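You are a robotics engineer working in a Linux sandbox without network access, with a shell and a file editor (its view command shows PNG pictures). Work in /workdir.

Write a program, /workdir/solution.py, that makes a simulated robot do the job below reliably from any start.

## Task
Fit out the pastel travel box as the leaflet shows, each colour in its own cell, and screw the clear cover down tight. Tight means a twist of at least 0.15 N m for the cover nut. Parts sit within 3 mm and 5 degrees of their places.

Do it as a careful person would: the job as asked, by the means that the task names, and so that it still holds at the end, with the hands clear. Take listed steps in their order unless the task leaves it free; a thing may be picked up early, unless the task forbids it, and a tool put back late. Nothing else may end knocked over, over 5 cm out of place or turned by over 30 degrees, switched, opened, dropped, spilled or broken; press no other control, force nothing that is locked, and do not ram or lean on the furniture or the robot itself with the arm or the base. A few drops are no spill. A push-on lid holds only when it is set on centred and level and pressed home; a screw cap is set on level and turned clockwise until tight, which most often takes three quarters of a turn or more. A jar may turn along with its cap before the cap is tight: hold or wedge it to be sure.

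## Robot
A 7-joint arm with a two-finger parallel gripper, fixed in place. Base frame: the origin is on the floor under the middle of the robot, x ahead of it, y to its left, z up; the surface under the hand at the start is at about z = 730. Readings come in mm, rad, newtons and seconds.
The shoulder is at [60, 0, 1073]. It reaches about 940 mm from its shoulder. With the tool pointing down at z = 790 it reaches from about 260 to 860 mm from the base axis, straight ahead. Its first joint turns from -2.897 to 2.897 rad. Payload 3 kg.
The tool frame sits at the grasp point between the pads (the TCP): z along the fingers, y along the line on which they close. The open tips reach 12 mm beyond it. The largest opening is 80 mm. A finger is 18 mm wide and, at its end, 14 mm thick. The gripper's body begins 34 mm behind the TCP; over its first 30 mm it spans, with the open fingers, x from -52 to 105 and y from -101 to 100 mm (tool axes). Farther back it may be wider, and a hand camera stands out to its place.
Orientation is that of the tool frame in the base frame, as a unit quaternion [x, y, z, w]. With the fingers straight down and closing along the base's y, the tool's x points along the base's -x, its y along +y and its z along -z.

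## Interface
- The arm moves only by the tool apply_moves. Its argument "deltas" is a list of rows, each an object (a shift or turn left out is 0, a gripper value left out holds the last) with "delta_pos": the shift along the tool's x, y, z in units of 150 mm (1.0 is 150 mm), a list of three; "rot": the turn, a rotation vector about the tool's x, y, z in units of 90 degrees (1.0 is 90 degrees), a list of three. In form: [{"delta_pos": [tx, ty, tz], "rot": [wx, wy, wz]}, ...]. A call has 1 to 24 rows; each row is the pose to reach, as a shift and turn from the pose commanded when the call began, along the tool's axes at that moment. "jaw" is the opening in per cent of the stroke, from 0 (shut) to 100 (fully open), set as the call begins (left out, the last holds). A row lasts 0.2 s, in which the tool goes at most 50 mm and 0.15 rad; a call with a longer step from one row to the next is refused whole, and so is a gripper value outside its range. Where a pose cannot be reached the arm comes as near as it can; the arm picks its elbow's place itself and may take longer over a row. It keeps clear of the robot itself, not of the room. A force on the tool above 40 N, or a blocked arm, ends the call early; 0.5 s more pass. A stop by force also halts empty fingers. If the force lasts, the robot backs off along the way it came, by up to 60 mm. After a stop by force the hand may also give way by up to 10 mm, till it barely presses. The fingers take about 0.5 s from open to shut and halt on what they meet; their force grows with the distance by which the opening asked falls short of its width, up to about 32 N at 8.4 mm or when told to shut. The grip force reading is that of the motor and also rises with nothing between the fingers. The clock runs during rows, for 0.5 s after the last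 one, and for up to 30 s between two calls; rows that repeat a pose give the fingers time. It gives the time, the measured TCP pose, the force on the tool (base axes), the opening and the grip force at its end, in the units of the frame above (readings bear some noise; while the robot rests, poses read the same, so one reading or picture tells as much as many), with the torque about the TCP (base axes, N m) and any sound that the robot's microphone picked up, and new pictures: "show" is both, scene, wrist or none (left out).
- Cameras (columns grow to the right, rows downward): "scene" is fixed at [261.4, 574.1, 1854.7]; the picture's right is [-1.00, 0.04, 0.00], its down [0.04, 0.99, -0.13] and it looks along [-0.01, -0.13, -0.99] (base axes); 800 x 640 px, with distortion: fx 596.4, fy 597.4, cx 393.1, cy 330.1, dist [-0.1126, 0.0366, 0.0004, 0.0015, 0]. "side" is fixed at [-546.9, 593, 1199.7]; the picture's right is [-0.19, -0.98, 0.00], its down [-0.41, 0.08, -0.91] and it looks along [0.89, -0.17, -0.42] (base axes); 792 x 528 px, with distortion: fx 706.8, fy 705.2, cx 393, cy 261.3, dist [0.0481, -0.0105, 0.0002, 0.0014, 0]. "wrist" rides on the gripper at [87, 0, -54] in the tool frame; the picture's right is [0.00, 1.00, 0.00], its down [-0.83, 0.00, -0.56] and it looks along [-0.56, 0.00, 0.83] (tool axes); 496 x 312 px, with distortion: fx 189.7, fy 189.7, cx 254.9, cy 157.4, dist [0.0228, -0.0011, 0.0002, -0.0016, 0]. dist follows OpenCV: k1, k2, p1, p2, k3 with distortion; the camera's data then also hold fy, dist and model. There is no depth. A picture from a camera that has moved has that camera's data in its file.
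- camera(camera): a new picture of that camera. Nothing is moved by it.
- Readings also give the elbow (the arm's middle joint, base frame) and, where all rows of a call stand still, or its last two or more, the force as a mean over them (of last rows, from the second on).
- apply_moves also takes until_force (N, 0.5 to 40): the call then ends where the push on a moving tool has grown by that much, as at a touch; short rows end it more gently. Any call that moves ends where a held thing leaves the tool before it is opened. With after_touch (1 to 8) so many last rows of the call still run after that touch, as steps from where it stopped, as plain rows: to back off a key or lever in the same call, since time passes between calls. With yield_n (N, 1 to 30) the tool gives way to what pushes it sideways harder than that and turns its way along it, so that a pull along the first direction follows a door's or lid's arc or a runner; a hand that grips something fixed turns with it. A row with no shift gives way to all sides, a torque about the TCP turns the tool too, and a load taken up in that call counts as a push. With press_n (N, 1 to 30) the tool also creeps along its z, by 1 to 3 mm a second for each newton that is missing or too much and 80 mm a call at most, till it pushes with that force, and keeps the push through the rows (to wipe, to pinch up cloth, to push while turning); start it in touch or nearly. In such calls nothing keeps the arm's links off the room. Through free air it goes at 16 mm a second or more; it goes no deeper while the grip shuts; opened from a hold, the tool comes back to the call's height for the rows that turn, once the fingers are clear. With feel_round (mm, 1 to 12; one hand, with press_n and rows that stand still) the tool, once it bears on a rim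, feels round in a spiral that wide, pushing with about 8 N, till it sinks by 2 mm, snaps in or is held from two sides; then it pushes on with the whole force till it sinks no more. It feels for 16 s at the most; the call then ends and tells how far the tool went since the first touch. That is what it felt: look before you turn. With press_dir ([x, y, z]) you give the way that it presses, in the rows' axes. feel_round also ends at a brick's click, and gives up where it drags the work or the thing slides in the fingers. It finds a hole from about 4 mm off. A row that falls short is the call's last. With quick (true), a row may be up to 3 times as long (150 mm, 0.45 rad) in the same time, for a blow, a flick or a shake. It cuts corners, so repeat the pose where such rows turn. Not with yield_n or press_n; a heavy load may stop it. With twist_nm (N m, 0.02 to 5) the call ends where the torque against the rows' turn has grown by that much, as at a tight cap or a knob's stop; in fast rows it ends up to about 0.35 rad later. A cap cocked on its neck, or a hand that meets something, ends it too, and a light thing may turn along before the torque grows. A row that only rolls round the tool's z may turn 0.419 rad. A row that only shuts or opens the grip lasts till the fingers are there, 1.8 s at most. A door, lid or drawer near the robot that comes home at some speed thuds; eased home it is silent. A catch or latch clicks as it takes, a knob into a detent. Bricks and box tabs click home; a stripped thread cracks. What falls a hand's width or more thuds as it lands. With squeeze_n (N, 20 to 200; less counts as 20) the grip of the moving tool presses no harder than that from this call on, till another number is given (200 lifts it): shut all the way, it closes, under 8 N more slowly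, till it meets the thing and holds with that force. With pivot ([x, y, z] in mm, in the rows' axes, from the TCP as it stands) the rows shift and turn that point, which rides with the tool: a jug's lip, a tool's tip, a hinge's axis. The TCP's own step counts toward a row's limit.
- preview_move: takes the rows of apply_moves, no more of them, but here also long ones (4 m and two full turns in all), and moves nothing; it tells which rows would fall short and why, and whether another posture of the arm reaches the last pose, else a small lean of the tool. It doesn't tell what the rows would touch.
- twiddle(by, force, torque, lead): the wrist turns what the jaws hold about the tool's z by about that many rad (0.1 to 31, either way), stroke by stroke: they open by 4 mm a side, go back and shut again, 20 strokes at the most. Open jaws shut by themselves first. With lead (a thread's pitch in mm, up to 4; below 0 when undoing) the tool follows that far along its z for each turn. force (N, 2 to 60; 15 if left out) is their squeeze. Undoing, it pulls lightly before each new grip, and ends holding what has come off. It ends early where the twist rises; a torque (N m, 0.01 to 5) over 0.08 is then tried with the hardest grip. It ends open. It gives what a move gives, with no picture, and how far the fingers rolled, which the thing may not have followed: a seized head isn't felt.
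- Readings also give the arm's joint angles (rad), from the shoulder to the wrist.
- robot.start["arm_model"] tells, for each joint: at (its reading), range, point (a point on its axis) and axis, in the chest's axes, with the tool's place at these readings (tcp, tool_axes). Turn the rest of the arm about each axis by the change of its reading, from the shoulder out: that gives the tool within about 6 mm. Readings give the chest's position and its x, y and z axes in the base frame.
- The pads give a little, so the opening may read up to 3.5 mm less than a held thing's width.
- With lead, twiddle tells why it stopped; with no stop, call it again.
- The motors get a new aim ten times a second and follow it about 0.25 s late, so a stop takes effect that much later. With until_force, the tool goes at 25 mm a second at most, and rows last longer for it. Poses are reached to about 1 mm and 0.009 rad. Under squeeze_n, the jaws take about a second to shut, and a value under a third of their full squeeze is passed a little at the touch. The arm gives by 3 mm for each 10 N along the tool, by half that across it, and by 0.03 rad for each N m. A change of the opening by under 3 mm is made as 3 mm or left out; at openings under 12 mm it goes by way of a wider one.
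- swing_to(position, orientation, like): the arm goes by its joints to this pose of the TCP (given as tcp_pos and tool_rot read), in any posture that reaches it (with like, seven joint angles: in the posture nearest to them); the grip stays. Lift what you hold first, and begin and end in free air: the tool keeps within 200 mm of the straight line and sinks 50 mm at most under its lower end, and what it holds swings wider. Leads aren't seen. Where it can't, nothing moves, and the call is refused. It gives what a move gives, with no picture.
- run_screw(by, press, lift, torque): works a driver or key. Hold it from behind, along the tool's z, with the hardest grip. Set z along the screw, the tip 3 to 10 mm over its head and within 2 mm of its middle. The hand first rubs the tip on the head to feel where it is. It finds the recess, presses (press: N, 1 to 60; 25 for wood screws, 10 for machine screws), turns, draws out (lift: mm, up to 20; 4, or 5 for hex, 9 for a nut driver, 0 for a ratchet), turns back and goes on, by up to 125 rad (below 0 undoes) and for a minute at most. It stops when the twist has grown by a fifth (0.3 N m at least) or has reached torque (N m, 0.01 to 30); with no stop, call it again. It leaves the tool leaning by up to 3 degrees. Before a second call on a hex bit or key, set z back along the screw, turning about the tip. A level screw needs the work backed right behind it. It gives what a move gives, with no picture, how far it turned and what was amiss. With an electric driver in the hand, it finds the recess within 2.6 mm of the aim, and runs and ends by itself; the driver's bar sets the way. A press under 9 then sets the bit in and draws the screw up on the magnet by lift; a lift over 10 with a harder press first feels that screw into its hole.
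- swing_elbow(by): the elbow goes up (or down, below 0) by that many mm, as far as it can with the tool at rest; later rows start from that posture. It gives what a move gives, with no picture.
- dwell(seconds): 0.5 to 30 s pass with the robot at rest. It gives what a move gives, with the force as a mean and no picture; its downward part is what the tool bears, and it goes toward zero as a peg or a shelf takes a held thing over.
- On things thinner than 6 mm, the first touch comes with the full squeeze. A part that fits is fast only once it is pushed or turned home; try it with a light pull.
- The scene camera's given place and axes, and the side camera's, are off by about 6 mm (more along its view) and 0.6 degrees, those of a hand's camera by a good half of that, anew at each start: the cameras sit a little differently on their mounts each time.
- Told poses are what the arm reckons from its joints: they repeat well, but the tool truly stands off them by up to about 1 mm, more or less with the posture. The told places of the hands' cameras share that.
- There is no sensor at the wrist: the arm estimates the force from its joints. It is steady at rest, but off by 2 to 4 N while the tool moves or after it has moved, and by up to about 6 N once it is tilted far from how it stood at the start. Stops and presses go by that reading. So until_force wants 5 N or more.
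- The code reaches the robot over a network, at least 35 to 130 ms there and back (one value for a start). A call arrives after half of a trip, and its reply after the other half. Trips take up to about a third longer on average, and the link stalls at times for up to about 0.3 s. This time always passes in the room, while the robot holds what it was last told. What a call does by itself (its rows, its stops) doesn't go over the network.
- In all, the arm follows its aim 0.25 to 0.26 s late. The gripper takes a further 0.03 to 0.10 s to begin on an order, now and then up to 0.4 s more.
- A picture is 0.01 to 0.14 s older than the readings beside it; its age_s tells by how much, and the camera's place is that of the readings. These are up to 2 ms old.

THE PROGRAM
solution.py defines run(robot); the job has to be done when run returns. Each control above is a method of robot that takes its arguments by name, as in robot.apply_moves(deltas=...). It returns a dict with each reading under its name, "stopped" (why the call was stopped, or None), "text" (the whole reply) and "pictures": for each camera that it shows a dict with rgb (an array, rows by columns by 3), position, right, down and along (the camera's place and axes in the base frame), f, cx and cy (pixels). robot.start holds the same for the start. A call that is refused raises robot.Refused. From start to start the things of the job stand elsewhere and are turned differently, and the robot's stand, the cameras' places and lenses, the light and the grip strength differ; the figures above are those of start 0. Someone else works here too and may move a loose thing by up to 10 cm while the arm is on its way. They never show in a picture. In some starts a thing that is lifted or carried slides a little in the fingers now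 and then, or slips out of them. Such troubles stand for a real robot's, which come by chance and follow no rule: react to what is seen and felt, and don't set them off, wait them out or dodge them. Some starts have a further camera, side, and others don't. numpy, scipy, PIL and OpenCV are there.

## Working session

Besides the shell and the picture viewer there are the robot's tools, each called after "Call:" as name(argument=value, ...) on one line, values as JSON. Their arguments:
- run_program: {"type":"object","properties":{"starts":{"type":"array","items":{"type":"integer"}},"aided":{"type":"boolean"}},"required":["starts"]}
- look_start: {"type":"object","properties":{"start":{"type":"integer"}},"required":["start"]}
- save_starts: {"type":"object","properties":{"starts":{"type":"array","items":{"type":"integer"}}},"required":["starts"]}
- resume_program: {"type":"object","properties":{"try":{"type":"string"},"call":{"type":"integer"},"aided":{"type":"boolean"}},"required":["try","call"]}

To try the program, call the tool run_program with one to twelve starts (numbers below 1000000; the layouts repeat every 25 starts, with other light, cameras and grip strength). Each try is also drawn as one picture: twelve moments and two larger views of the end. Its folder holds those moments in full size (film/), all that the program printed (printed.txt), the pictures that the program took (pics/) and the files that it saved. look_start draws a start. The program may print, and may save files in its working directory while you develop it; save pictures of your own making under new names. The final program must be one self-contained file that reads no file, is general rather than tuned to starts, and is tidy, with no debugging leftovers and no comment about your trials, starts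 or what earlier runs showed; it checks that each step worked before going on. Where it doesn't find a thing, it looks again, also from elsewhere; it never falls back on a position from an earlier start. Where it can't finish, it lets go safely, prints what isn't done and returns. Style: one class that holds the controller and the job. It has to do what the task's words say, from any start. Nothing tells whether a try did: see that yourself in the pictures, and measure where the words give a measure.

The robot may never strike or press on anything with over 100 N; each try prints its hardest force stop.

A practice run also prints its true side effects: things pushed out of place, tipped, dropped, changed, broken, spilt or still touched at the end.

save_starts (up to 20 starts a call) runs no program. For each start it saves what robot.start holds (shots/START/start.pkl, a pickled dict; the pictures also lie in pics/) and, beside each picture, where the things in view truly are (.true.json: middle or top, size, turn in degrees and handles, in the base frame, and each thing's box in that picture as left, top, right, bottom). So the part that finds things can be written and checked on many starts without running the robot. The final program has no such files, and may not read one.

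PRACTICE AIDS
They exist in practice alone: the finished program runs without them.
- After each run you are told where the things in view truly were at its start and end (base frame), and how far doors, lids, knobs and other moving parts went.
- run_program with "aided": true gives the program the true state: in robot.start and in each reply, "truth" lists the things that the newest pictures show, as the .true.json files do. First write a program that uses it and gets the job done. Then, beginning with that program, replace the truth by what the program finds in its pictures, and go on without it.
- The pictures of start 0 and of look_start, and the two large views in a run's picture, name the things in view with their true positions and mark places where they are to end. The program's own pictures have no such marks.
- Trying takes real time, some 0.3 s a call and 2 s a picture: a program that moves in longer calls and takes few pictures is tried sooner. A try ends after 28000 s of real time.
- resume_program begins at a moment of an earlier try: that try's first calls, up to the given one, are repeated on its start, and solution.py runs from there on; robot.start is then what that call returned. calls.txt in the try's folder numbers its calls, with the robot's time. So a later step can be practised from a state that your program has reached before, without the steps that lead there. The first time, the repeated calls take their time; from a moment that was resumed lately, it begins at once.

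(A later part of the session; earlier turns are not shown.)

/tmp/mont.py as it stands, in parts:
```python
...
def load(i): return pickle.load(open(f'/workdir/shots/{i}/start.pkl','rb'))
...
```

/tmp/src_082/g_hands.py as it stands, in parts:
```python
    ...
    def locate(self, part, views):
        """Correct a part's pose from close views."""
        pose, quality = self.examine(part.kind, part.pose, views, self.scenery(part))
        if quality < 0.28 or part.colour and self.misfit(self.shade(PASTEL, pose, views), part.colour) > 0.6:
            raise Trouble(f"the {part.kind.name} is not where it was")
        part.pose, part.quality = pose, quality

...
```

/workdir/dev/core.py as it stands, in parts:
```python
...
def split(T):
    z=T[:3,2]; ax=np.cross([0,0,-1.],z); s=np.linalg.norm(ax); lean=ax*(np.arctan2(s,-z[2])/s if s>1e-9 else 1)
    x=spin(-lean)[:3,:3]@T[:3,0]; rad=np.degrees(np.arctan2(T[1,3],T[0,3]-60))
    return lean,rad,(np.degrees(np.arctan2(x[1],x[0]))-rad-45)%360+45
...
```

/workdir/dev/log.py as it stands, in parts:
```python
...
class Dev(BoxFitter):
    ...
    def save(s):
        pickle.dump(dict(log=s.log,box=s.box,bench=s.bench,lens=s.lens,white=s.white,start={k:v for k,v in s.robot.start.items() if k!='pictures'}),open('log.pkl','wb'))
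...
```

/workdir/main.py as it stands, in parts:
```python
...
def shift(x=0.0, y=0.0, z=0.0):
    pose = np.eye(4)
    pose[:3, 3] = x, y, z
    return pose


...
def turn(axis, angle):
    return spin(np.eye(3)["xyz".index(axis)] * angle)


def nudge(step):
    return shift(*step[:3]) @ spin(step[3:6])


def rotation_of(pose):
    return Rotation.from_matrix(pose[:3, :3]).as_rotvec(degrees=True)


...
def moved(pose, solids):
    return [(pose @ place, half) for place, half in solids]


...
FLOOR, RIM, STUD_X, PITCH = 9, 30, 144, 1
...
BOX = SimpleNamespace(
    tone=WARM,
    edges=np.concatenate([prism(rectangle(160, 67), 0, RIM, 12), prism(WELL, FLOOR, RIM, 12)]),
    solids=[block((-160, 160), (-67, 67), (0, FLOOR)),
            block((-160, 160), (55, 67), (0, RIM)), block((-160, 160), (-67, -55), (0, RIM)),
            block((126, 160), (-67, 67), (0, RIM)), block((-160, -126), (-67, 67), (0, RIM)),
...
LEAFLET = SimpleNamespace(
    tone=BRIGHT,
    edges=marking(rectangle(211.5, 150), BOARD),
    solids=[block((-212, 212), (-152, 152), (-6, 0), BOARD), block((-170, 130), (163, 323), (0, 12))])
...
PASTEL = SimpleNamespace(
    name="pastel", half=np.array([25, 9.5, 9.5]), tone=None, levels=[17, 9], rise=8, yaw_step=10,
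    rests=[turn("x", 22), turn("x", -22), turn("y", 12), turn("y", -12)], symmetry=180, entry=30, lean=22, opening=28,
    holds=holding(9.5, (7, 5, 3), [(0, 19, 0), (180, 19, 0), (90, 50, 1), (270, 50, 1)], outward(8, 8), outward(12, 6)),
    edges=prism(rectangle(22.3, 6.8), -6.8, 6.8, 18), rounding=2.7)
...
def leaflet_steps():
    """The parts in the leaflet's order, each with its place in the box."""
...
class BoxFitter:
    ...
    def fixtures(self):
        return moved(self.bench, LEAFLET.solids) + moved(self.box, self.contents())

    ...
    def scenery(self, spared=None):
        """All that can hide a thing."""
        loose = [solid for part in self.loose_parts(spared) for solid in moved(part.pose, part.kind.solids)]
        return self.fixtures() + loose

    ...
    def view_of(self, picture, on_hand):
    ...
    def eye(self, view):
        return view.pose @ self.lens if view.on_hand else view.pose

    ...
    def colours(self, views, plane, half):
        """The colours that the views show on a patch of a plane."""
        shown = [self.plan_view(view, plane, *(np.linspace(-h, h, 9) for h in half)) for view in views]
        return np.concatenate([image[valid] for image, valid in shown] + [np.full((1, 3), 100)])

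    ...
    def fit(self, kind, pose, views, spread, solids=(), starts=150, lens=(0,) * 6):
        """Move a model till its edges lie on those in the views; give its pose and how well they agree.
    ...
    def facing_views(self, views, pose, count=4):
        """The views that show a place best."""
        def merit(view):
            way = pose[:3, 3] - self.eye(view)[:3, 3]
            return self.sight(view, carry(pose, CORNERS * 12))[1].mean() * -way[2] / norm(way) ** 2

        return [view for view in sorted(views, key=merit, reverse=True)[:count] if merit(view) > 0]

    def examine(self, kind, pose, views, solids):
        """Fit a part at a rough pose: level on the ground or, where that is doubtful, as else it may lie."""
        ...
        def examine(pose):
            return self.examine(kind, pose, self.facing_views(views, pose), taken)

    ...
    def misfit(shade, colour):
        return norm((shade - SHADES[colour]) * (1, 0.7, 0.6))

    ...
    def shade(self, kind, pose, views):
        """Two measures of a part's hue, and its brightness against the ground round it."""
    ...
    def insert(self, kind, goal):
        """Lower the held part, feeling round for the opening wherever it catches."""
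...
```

```bash
cd /workdir && cat > dev/off.py <<'E'
import sys,glob,os,json,pickle,numpy as np
sys.path.insert(0,'/workdir')
from PIL import Image
import main as M
from main import *
np.set_printoptions(precision=2,suppress=True,linewidth=200)
num=lambda p:int(os.path.basename(p).split('_')[0])
MOUNT=shift(87,0,-54); MOUNT[:3,:3]=Rotation.from_matrix(np.column_stack([[0,1,0],[-.83,0,-.56],[-.56,0,.83]])).as_matrix()
class Off(BoxFitter):
    def __init__(s,d,box,yaw):
        s.d=d; s.random=np.random.default_rng(0); s.lens,s.white=np.eye(4),np.ones(3)
        s.steps,s.parts,s.failed_grasps=leaflet_steps(),[],[]; s.held=s.grip=s.dropped=None; s.shoulder=np.array([60,0,1073.])
        s.ns=sorted(num(p) for p in glob.glob(d+'/pics/*_wrist.png')); s.width=80
        s.box=s.bench=shift(*box,738.2)@turn('z',yaw)@shift(0,10,0)
        vs=[s.v(n,80) for n in s.ns[2:12]]
        s.box,_=s.fit(BOX,s.box,vs[:1],(8,8,0,0,0,3),moved(s.box,BOX.solids),400)
        s.box,q=s.fit(BOX,s.box,vs,(3,3,.3,0,0,1),s.fixtures(),60,(2,2,4,.4,.4,.4))
        s.box,q=s.fit(BOX,s.box,vs,(1,1,0,0,0,.3),s.fixtures(),20,(1.5,1.5,1.5,.3,.3,.3))
        s.bench=s.box.copy(); s.bench,_=s.fit(LEAFLET,s.bench,vs[:1],(8,8,0,0,0,2),moved(s.box,BOX.solids),400)
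        f=np.median(s.colours(vs,s.box@shift(z=FLOOR),(110,35)),0); s.white=f/f.mean(); print('cal',q,s.box[:3,3],s.lens[:3,3])
    def v(s,n,w=40):
        p=f'{s.d}/pics/{n:03d}_wrist'; j=json.load(open(p+'.json')); j['rgb']=np.array(Image.open(p+'.png').convert('RGB'))
        c=shift(*j['position']); c[:3,:3]=Rotation.from_matrix(np.column_stack([j['right'],j['down'],j['along']])).as_matrix()
        s.tool=c@inv(MOUNT); s.width=w; v=s.view_of(j,True); v.n=n; return v
E
cat > /tmp/o1.py <<'E'
import sys; sys.path.insert(0,'/workdir/dev')
from off import *
s=Off('runs/083_start62021',(500,387),-45)
P=shift(368,726,747.7)@turn('z',-126)
print([n for n in s.ns if 410<n<630])
for ns in ([418],[476],[532],[532,534]):
    vs=[s.v(n) for n in ns]
    for k in range(3):
        p,q=s.examine(PASTEL,P@nudge(np.r_[s.random.normal(size=2),0,0,0,s.random.normal()]),vs,s.scenery())
        sh=s.shade(PASTEL,p,vs); print(ns,(inv(P)@p)[:3,3],rotation_of(inv(P)@p),round(q,3),sh,round(s.misfit(sh,'grey'),2))
E
python /tmp/o1.py; sed -n 90,120p dev/log.py
```

```text
cal 0.6396319713791744 [507.81 392.85 737.97] [1.01 0.34 3.79]
[416, 418, 422, 424, 426, 429, 431, 433, 435, 437, 439, 442, 444, 446, 448, 450, 452, 454, 457, 459, 461, 463, 465, 467, 469, 471, 473, 476, 480, 482, 484, 486, 488, 490, 492, 494, 496, 498, 500, 503, 505, 507, 509, 511, 513, 515, 517, 519, 521, 523, 525, 528, 530, 532, 534, 538, 541, 544, 546, 548, 550, 552, 554, 557, 559, 561, 564, 566, 568, 570, 572, 574, 577, 579, 581, 583, 585, 587, 589, 591, 594, 596, 598, 605, 607, 613, 615, 617, 623, 625]
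[418] [ 0.1   2.12 -0.22] [-0.    0.02 -0.43] 0.279 [-0.02 -0.06 -0.4 ] 0.29
[418] [-0.08  0.85  0.37] [-0.68  1.88  2.63] 0.311 [-0.02 -0.06 -0.41] 0.3
[418] [ 0.03  2.14 -0.24] [-0.    0.02 -0.67] 0.283 [-0.02 -0.06 -0.4 ] 0.29
[476] [ 0.6   1.83 -0.2 ] [-0.    0.01 -0.61] 0.283 [-0.02 -0.06 -0.42] 0.3
[476] [ 0.62  1.95 -0.25] [-0.    0.01 -0.73] 0.28 [-0.02 -0.06 -0.42] 0.3
[476] [ 0.56  1.86 -0.22] [-0.    0.01 -0.74] 0.286 [-0.02 -0.06 -0.42] 0.3
[532] [ 0.24  1.87 -0.26] [-0.    0.01 -0.65] 0.276 [-0.03 -0.06 -0.41] 0.3
[532] [ 0.28  1.95 -0.23] [-0.    0.01 -0.81] 0.282 [-0.03 -0.06 -0.41] 0.3
[532] [0.6  0.97 1.43] [-0.55  1.58  1.79] 0.312 [-0.03 -0.07 -0.42] 0.3
[532, 534] [-0.75  1.   -0.43] [-0.49  3.35  2.42] 0.328 [-0.02 -0.05 -0.47] 0.33
[532, 534] [-0.76  0.98 -0.45] [-0.27  3.27  2.38] 0.327 [-0.02 -0.05 -0.47] 0.33
[532, 534] [0.2  0.84 1.29] [0.   0.99 2.15] 0.299 [-0.02 -0.05 -0.46] 0.33
        try: super().let_go()
        except Trouble as t: s.p('TROUBLE',t); raise
def run(robot):
    s=Dev(robot)
    try: s.work()
    except Exception: s.p(traceback.format_exc()); raise
    finally: s.save(); print('done',sum(t.done for t in s.steps),'real',round(time.time()-s.t0))
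```

```bash
cd /workdir && cat > /tmp/sheet.py <<'E'
import sys,glob,os
from PIL import Image,ImageDraw
num=lambda p:int(os.path.basename(p).split('_')[0])
items=[]
for a in sys.argv[2:]:
    st,ns=a.split(':'); d=glob.glob(f'runs/*_start{st}')[-1]
    items+=[(st,f'{d}/pics/{int(n):03d}_wrist.png') for n in ns.split(',')]
W,H=496,312; s=Image.new('RGB',(W*4,H*((len(items)+3)//4)))
for i,(st,p) in enumerate(items):
    im=Image.open(p).convert('RGB'); ImageDraw.Draw(im).text((4,4),st+' '+os.path.basename(p),fill=(255,255,0)); s.paste(im,(W*(i%4),H*(i//4)))
s.save(sys.argv[1])
E
for a in 28017:552 40019:214 40019:304 40019:570 51020:448 52011:166 62021:745; do st=${a%:*}; n=${a#*:}; echo $st $(ls runs/083_start$st/pics | grep wrist.png | cut -d_ -f1 | sort -n | awk -v n=$n '$1+0>=n && $1+0<n+85'); done
grep -h "locate.*grey" runs/08[012]_*/dbg.txt | awk '{print $NF}' | sort -n | head -20 | tr '\n' ' '; echo; for c in black white brown; do grep -h "locate.*$c" runs/08[012]_*/dbg.txt | awk '{print $NF}' | sort -n | head -10 | tr '\n' ' '; echo $c; done; grep -H "not where it was" runs/07[5-9]_*/dbg.txt runs/08[012]_*/dbg.txt | cut -c1-120
```

```text
28017 552 555 565 567 569 571 573 575 577 579 582 584 586 588 590 593 595 597 599 601 603 605 607 610 612 614 616 620 622 628 630
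40019 214 216 218 220 240 249 251 253 255 257 259 261 263 265 268 270 272 274 276 278 280 282 284 286 289 291 293 295 297
40019 304 313 315 317 319 321 323 326 328 330 332 334 336 338 340 342 344 346 348 350 353 355 357 359 361 363 366 368 374 376
40019 570 573 584 586 588 590 592 594 596 598 600 602 604 607 609 611 614 616 618 620 622 624 626 628 630 632 634 637 639 645 647 653
51020 448 458 468 470 472 474 476 478 480 482 485 487 489 492 494 497 499 501 503 505 507 509 511 513 515 517 519 522 524 530 532
52011 166 173 175 177 179 181 183 185 188 191 193 195 197 199 202 205 207 209 211 213 216 218 220 222 224 226 229 231 234 237 244 246
62021 745 749 751 753 755 757 759 761 763 765 767 769 771 773 775 777 779 781 783 785 788 790 792 794 797 799 801 803 809 811 819
0.33 0.34 0.34 0.34 0.34 0.35 0.35 0.36 0.36 0.37 0.37 0.38 0.38 0.38 0.38 0.39 0.39 0.39 0.39 0.4 
0.61 0.63 0.64 0.65 0.66 0.66 0.66 0.67 0.68 0.68 black
0.37 0.43 0.43 0.44 0.44 0.45 0.45 0.45 0.46 0.46 white
0.58 0.59 0.6 0.6 0.61 0.64 0.64 0.65 0.65 0.66 brown
runs/080_start208/dbg.txt: 719 1011.2    TROUBLE the nut is not where it was
runs/081_start7312/dbg.txt: 813 1159.9    TROUBLE the nut is not where it was
runs/081_start77721/dbg.txt: 508  717.5    TROUBLE the nut is not where it was
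runs/082_start33308/dbg.txt: 798 1087.6    TROUBLE the nut is not where it was
runs/082_start3502/dbg.txt: 198  386.1    TROUBLE the short divider is not where it was
runs/082_start6524/dbg.txt: 254  520.8    TROUBLE the short divider is not where it was
runs/082_start8807/dbg.txt: 486  737.2    TROUBLE the cover is not where it was
```

```bash
cd /workdir && python /tmp/sheet.py /tmp/s1.png 28017:555,620 40019:240,313,573,637 51020:458,522 52011:173,234,237,244 62021:749,801,803,809; grep -B8 -A3 "not where it was" runs/080_start208/dbg.txt runs/081_start7312/dbg.txt runs/081_start77721/dbg.txt runs/082_start33308/dbg.txt -h | cut -c1-170
```

```text
 700  987.0    wrench False [143.9 0.1 50.2 | 74.2 p-0.0 r0.1 v] 30.0 26.0 23.5 23.1 23.1 23.1 23.1 23.1 23.1 23.1 23.1 23.1 23.1 23.1 23.1 23.1 23.1 23.1 23.1 23.1 23.1 
 709  995.5    wrench True [143.9 -0.4 49.0 | 74.1 p-0.1 r0.2 v] 30.0 26.0 23.5 23.1 23.1 23.1 23.1 23.7 24.8 j7 -2.9 -1.8 F [0.  1.3 2.6]
 713 1000.9    box [141] [0.0 -0.4 0.0 | -0.2 p0.0 r0.0] 0.57 0.55 
 715 1002.7    box [142] [0.4 0.1 0.0 | 0.0 p0.0 r0.0] 0.55 0.57 
 715 1002.7    inspect 142 [-0.2 0.5 0.0 | -0.0 p0.0 r-0.0] 0.55 
 715 1002.7  == 19 nut real 1586
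 719 1011.2    locate [143]  [391.1 -180.0 7.5 | 0.0 p0.0 r-0.0] 0.68
 719 1011.2    take [391.1 -180.0 15.7 | -110.0 p0.0 r-0.1 v] gap 3.7 cost 0.0 direct True t 0.1 w 39.7 
 719 1011.2    TROUBLE the nut is not where it was
 719 1011.2  == recover
 723 1018.0  box [144] [0.0 -0.1 0.0 | 0.0 p0.0 r0.0] 0.59 0.6 
 723 1018.0  box [144] [0.0 -0.1 0.0 | 0.0 p0.0 r0.0] 0.59 0.6 
--
 799 1102.6    inspect 171 [-0.8 -0.6 -0.0 | -0.1 p-0.0 r0.0] 0.58 
 799 1102.6  == 19 nut real 2065
 803 1115.0    locate [172, 173]  [427.7 30.1 2.2 | -178.8 p45.8 r-0.0] 0.64
 803 1115.0    drag [427.7 33.1 21.2 | -88.8 p0.0 r0.0 v] -> [428.9 -26.9 21.2 | -88.8 p0.0 r0.0 v]
 806 1134.4    STOP [424.3 31.7 26.9 | -89.1 p0.1 r0.0 v] F [-0.4  0.9  0.1] w 0.0 stopped in row 5: the force on the tool changed by as much as was asked; the commanded 
 811 1154.4    locate [174]  [425.7 -31.7 2.3 | 179.8 p82.5 r0.0 v] 0.28
 813 1159.9    locate [174, 175]  [425.7 -31.7 2.3 | 179.8 p82.5 r0.0 v] 0.28
 813 1159.9    take [424.6 -31.7 13.1 | 179.8 p2.5 r0.0 v] gap 1.1 cost 16.0 direct False t 3.9 w 34.0 
 813 1159.9    TROUBLE the nut is not where it was
 813 1159.9  == recover
 817 1167.6  box [176] [0.2 0.4 0.0 | 0.1 p0.0 r0.0] 0.59 0.61 
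 817 1167.6  box [176] [0.2 0.4 0.0 | 0.1 p0.0 r0.0] 0.59 0.61 
--
 487  651.5    set down [220.0 10.0 13.8 | -54.4 p72.0 r-0.0]
 491  666.7    STOP [219.4 9.1 18.6 | -54.5 p-28.1 r-0.1 v] F [ 1.2  2.2 -4.4] w 23.2 stopped in row 5: the force on the tool changed by as much as was asked; the command
 495  677.2    locate [137]  [217.6 12.2 13.4 | 124.2 p88.2 r-0.0 v] 0.41
 497  682.3    locate [137, 138]  [217.3 12.1 13.3 | 123.4 p87.7 r0.0 v] 0.44
 501  688.4    take [216.5 13.7 20.0 | -55.8 p1.8 r0.0 v] gap 3.0 cost 9.5 direct False t 3.7 w 23.2 [1.7 -0.0 6.5 | 0.0 p-90.0 r-0.0 v]
 501  688.4    set down [220.0 10.0 14.1 | 55.6 p62.0 r-0.0]
 508  717.5    locate [139]  [220.0 10.0 14.1 | 55.6 p62.0 r-0.0] 0.44
 508  717.5    take [217.8 6.8 20.9 | 55.6 p22.0 r0.0 v] gap 3.0 cost 6.9 direct False t 12.2 w 40.2 
 508  717.5    TROUBLE the nut is not where it was
 508  717.5  == recover
 513  728.5  box [140] [0.1 -0.2 0.0 | 0.0 p0.0 r0.0] 0.62 0.63 
 513  728.5  box [140] [0.1 -0.2 0.0 | 0.0 p0.0 r0.0] 0.62 0.63 
--
 781 1066.7    wrench False [144.6 -0.3 50.0 | 73.7 p0.0 r-0.1 v] 30.3 26.4 23.7 23.4 23.4 23.4 23.4 23.4 23.4 23.4 23.4 23.4 23.4 23.4 23.4 23.4 23.4 23.4 23.4 23.4 23.4
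 789 1074.0    wrench True [144.3 -0.1 48.7 | 73.6 p-0.1 r-0.0 v] 30.3 26.4 23.7 23.4 23.4 23.4 23.7 24.9 j7 -2.8 -1.9 F [2.3 0.  0.8]
 793 1078.7    box [175] [0.5 -0.5 0.0 | -0.2 p0.0 r0.0] 0.62 0.58 
 795 1080.5    box [176] [-0.0 -0.3 0.0 | 0.1 p0.0 r0.0] 0.59 0.6 
 795 1080.5    inspect 176 [0.0 -0.9 0.0 | -0.1 p-0.0 r0.0] 0.53 
 795 1080.5  == 19 nut real 1797
 798 1087.6    locate [177]  [390.9 -180.1 7.3 | 0.0 p0.1 r-0.0] 0.67
 798 1087.6    take [390.9 -180.1 15.5 | -110.0 p-0.0 r-0.1 v] gap 3.5 cost 0.0 direct True t 0.1 w 39.9 
 798 1087.6    TROUBLE the nut is not where it was
 798 1087.6  == recover
 802 1094.0  box [178] [0.2 0.2 0.0 | -0.1 p0.0 r0.0] 0.59 0.61 
 802 1094.0  box [178] [0.2 0.2 0.0 | -0.1 p0.0 r0.0] 0.6 0.61 
```

View /tmp/s1.png

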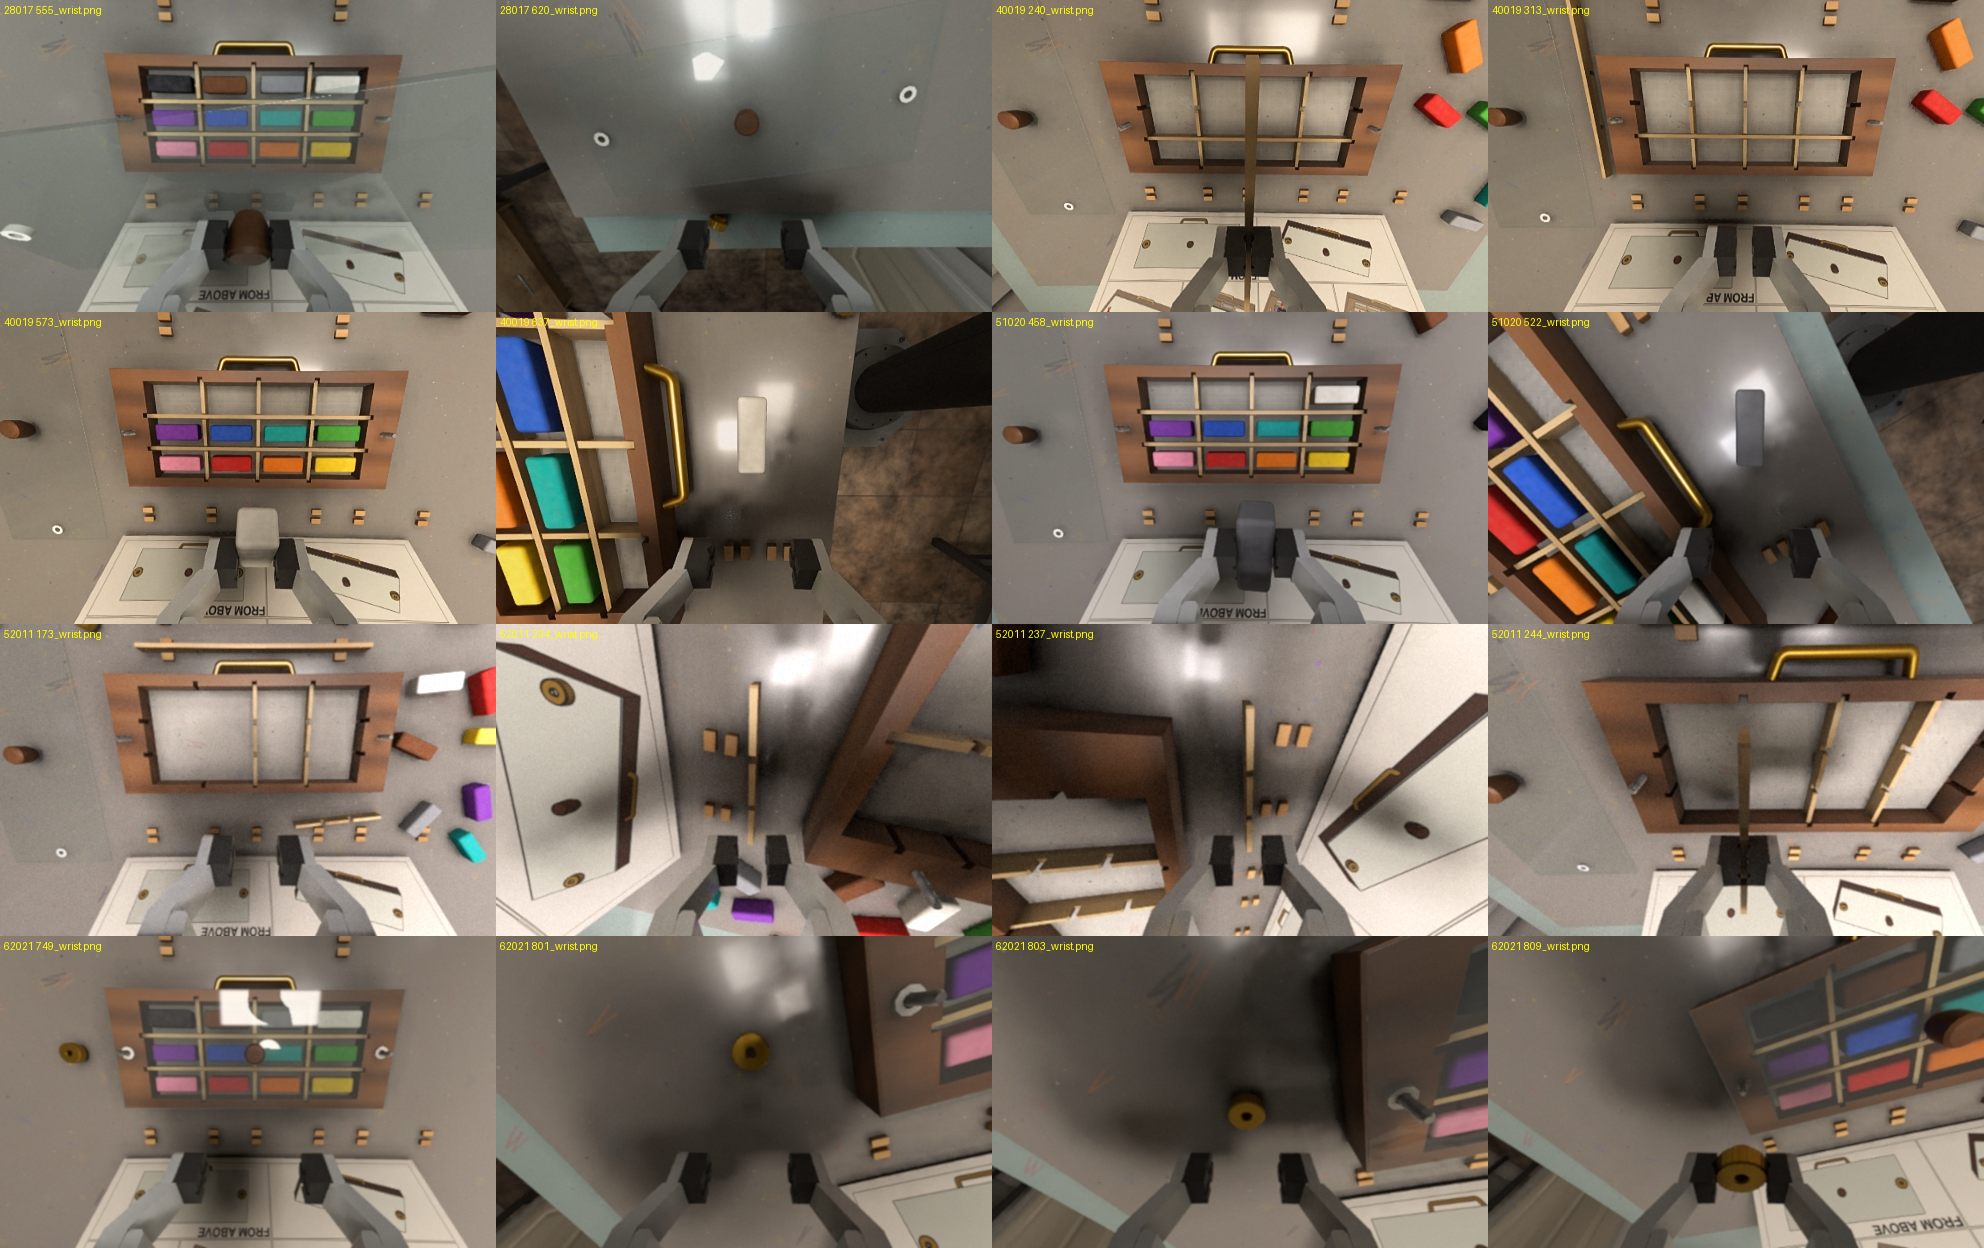

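```bash
cd /workdir && for c in grey white black brown cover nut "short divider" "long divider"; do echo -n "$c survey: "; grep -hE "^ *[0-9]+ +[0-9.]+ +$c [0-9.]+ \[" runs/07[5-9]_*/dbg.txt runs/08[012]_*/dbg.txt | sed -E "s/.*$c ([0-9.]+) .*/\1/" | sort -n | head -12 | tr '\n' ' '; echo; done
echo locate non-pastel; grep -hE "locate \[[0-9, ]+\]  \[" runs/08[012]_*/dbg.txt | awk '{print $NF}' | sort -n | head -30 | tr '\n' ' '; echo
cat > /tmp/o2.py <<'E'
import sys; sys.path.insert(0,'/workdir/dev')
from off import *
s=Off('runs/083_start62021',(500,387),-45)
P=shift(368,726,747.7)@turn('z',-126)
# absent: poses beside the real pastel, and views of empty ground
for n in (418,532,534):
    v=s.v(n); out=[]
    for dx,dy in ((0,35),(0,-35),(0,55),(0,-55),(65,0),(-65,0),(60,30),(-60,-30),(0,19),(0,-19),(25,0),(-25,0),(0,12),(15,8)):
        p,q=s.examine(PASTEL,P@shift(dx,dy),[v],s.scenery()); e=inv(P)@p
        out.append(f'({dx},{dy})->({e[0,3]:.0f},{e[1,3]:.0f}) {q:.2f}')
    print(n,*out)
sv=[s.v(n,48) for n in s.ns if 424<=n<=459]
print('survey',[round(s.examine(PASTEL,P@shift(1,1),s.facing_views(sv,P),s.scenery())[1],2) for _ in range(3)])
sv=[s.v(n,80) for n in s.ns[12:30]]
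print('survey0',[round(s.examine(PASTEL,P@shift(1,1),s.facing_views(sv,P),s.scenery())[1],2) for _ in range(3)])
E
python /tmp/o2.py
```

```text
grey survey: 0.39 0.39 0.39 0.4 0.4 0.4 0.41 0.41 0.42 0.42 0.43 0.43 
white survey: 0.39 0.4 0.4 0.41 0.42 0.42 0.42 0.42 0.43 0.43 0.45 0.45 
black survey: 0.42 0.5 0.5 0.5 0.51 0.55 0.59 0.59 0.59 0.59 0.59 0.6 
brown survey: 0.47 0.5 0.51 0.51 0.56 0.57 0.58 0.59 0.6 0.61 0.62 0.63 
cover survey: 0.56 0.57 0.58 0.59 0.59 0.6 0.6 0.6 0.6 0.6 0.61 0.61 
nut survey: 0.54 0.54 0.55 0.57 0.59 0.59 0.59 0.59 0.59 0.59 0.6 0.6 
short divider survey: 0.42 0.42 0.43 0.43 0.44 0.45 0.46 0.46 0.47 0.47 0.48 0.48 
long divider survey: 0.43 0.43 0.43 0.43 0.43 0.44 0.45 0.45 0.45 0.45 0.45 0.45 
locate non-pastel
0.28 0.28 0.29 0.29 0.29 0.35 0.35 0.37 0.38 0.4 0.4 0.4 0.4 0.41 0.42 0.43 0.43 0.43 0.44 0.44 0.44 0.44 0.45 0.45 0.46 0.46 0.47 0.47 0.47 0.47 
cal 0.6396319713791744 [507.81 392.85 737.97] [1.01 0.34 3.79]
418 (0,35)->(0,35) 0.00 (0,-35)->(0,-35) 0.00 (0,55)->(0,55) 0.00 (0,-55)->(0,-55) 0.00 (65,0)->(63,-0) 0.07 (-65,0)->(-66,-0) 0.06 (60,30)->(60,29) 0.03 (-60,-30)->(-62,-30) 0.01 (0,19)->(0,19) 0.10 (0,-19)->(-0,-17) 0.09 (25,0)->(25,2) 0.10 (-25,0)->(-26,2) 0.15 (0,12)->(0,3) 0.28 (15,8)->(14,2) 0.17
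532 (0,35)->(-3,24) 0.02 (0,-35)->(0,-35) 0.00 (0,55)->(0,55) 0.00 (0,-55)->(-0,-55) 0.01 (65,0)->(64,-0) 0.05 (-65,0)->(-66,-0) 0.05 (60,30)->(60,29) 0.02 (-60,-30)->(-61,-30) 0.01 (0,19)->(1,20) 0.12 (0,-19)->(-0,-18) 0.07 (25,0)->(25,1) 0.10 (-25,0)->(-26,2) 0.16 (0,12)->(0,2) 0.26 (15,8)->(11,4) 0.19
534 (0,35)->(-1,35) 0.01 (0,-35)->(1,-36) 0.05 (0,55)->(-1,54) 0.03 (0,-55)->(1,-59) 0.05 (65,0)->(65,-0) 0.04 (-65,0)->(-64,-9) 0.04 (60,30)->(60,30) 0.00 (-60,-30)->(-60,-33) 0.30 (0,19)->(1,20) 0.13 (0,-19)->(0,-17) 0.11 (25,0)->(20,1) 0.18 (-25,0)->(-25,2) 0.12 (0,12)->(-0,4) 0.17 (15,8)->(16,2) 0.21
survey [np.float64(0.49), np.float64(0.49), np.float64(0.49)]
survey0 [np.float64(0.48), np.float64(0.48), np.float64(0.48)]
```

```bash
cd /workdir && for r in 080_start208 082_start33308 081_start7312 081_start77721; do echo $r; grep -A14 "nut is not where it was" runs/$r/dbg.txt | grep -E "nut|locate|take" | cut -c1-150; done; grep -h TROUBLE runs/08[012]_*/dbg.txt | sed 's/.*TROUBLE//' | cut -c1-110 | sort | uniq -c | sort -rn; for r in runs/08[012]_*; do echo -n "$(grep -c TROUBLE $r/dbg.txt) "; done
```

```text
080_start208
 719 1011.2    TROUBLE the nut is not where it was
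 773 1075.7      nut 0.67 [373.4 -110.3 7.4 | -0.0 p0.0 r0.0]
 773 1075.7  == 19 nut real 1711
 775 1105.5    locate [169]  [373.4 -110.1 6.5 | -0.0 p-0.0 r-0.0] 0.61
 777 1107.6    locate [169, 170]  [373.6 -110.0 7.2 | -0.0 p0.0 r-0.0] 0.6
 781 1113.0    take [373.4 -110.1 14.7 | -110.0 p0.0 r0.0 v] gap 2.7 cost 0.5 direct True t 0.3 w 24.6 [0.6 0.0 8.4 | -110.0 p-0.0 r0.0 v]
082_start33308
 798 1087.6    TROUBLE the nut is not where it was
 851 1149.1      nut 0.66 [340.8 -105.8 7.3 | -0.0 p0.0 r0.0]
 851 1149.1  == 19 nut real 1897
 853 1182.9    locate [203]  [340.8 -105.5 6.5 | -0.0 p0.0 r-0.0] 0.62
 855 1184.8    locate [203, 204]  [340.7 -105.3 7.2 | -0.0 p-0.0 r-0.0] 0.61
 859 1190.0    take [340.8 -105.5 14.7 | -100.0 p0.0 r-0.0 v] gap 2.7 cost 0.5 direct True t 0.3 w 23.4 [0.1 0.0 8.3 | -100.0 p-0.0 r0.0 v]
081_start7312
 813 1159.9    TROUBLE the nut is not where it was
 866 1224.2      nut 0.68 [432.2 26.7 -1.1 | 0.0 p0.0 r-0.0]
 866 1224.2  == 19 nut real 2254
 869 1261.1    locate [201]  [431.1 26.5 0.8 | 0.0 p2.9 r0.7] 0.69
 871 1263.1    locate [201, 202]  [432.0 26.4 -1.2 | 0.1 p3.9 r-0.1] 0.61
 873 1265.6    locate [201, 202, 203]  [432.0 26.3 -1.2 | -0.1 p3.7 r-0.6] 0.6
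 877 1272.2    take [435.5 26.4 7.3 | -179.9 p-3.9 r-0.1 v] gap 2.9 cost 0.6 direct True t 0.2 w 23.2 [4.5 0.0 8.4 | 180.0 p0.0 r0.0 v]
081_start77721
 508  717.5    TROUBLE the nut is not where it was
 562  785.2      nut 0.68 [225.6 19.2 7.1 | 0.0 p0.0 r-0.0]
 562  785.2      nut 0.64 [427.8 -136.4 2.6 | 178.6 p49.9 r0.0]
 562  785.2  == 18 nut real 1378
 564  819.0    locate [165]  [225.5 19.6 6.9 | 0.0 p-0.0 r0.0] 0.67
 566  820.4    locate [165, 166]  [225.5 19.7 7.3 | -0.0 p-0.0 r-0.0] 0.61
 570  825.5    take [225.5 19.6 15.1 | -100.0 p-0.0 r0.0 v] gap 3.1 cost 0.0 direct True t 0.1 w 25.1 [0.3 0.0 7.6 | -100.0 p-0.0 r0.0 v]
     10  the hand cannot get at the short divider
      4  the nut is not where it was
      2  the short divider is not where it was
      2  the short divider did not come up
      2  the long divider does not go in
      2  the long divider did not come up
      1  the way was cut short (stopped in row 6: the held thing left the tool; the commanded pose is now the measured
      1  the way was cut short (stopped in row 5: the held thing left the tool; the commanded pose is now the measured
      1  the way was cut short (stopped in row 3: the held thing left the tool; the commanded pose is now the measured
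      1  the way was cut short (stopped in row 11: the held thing left the tool; the commanded pose is now the measure
      1  the short divider does not go in
      1  the nut did not come up
      1  the fingers did not close on the short divider
      1  the fingers did not close on the cover
      1  the cover is not where it was
      1  the cover does not go in
      1  the black pastel is not in its place
0 3 0 0 0 1 0 1 1 0 0 0 1 0 0 10 0 0 0 2 1 0 0 0 0 1 0 2 3 1 0 1 3 1 1 0 
```

```bash
cd /workdir && python - <<'E'
p='src/g_hands.py'; s=open(p).read()
old='''        """Correct a part's pose from close views."""
        pose, quality = self.examine(part.kind, part.pose, views, self.scenery(part))
        if quality < 0.28 or part.colour and self.misfit(self.shade(PASTEL, pose, views), part.colour) > 0.6:
'''
new='''        """Correct a part's pose from close views. A pastel's edges may be fainter, as its colour is checked too."""
        pose, quality = self.examine(part.kind, part.pose, views, self.scenery(part))
        faint = quality < (0.2 if part.colour else 0.28)
        if faint or part.colour and self.misfit(self.shade(PASTEL, pose, views), part.colour) > 0.6:
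'''
assert s.count(old)==1; open(p,'w').write(s.replace(old,new))
E
dev/mk.sh && python -c "import solution" && diff /tmp/final_083.py solution.py; cp solution.py /tmp/final_084.py; awk 'length>122' solution.py | wc -l
```

```text
1020c1020
<         """Correct a part's pose from close views."""
---
>         """Correct a part's pose from close views. A pastel's edges may be fainter, as its colour is checked too."""
1022c1022,1023
<         if quality < 0.28 or part.colour and self.misfit(self.shade(PASTEL, pose, views), part.colour) > 0.6:
---
>         faint = quality < (0.2 if part.colour else 0.28)
>         if faint or part.colour and self.misfit(self.shade(PASTEL, pose, views), part.colour) > 0.6:
0
```

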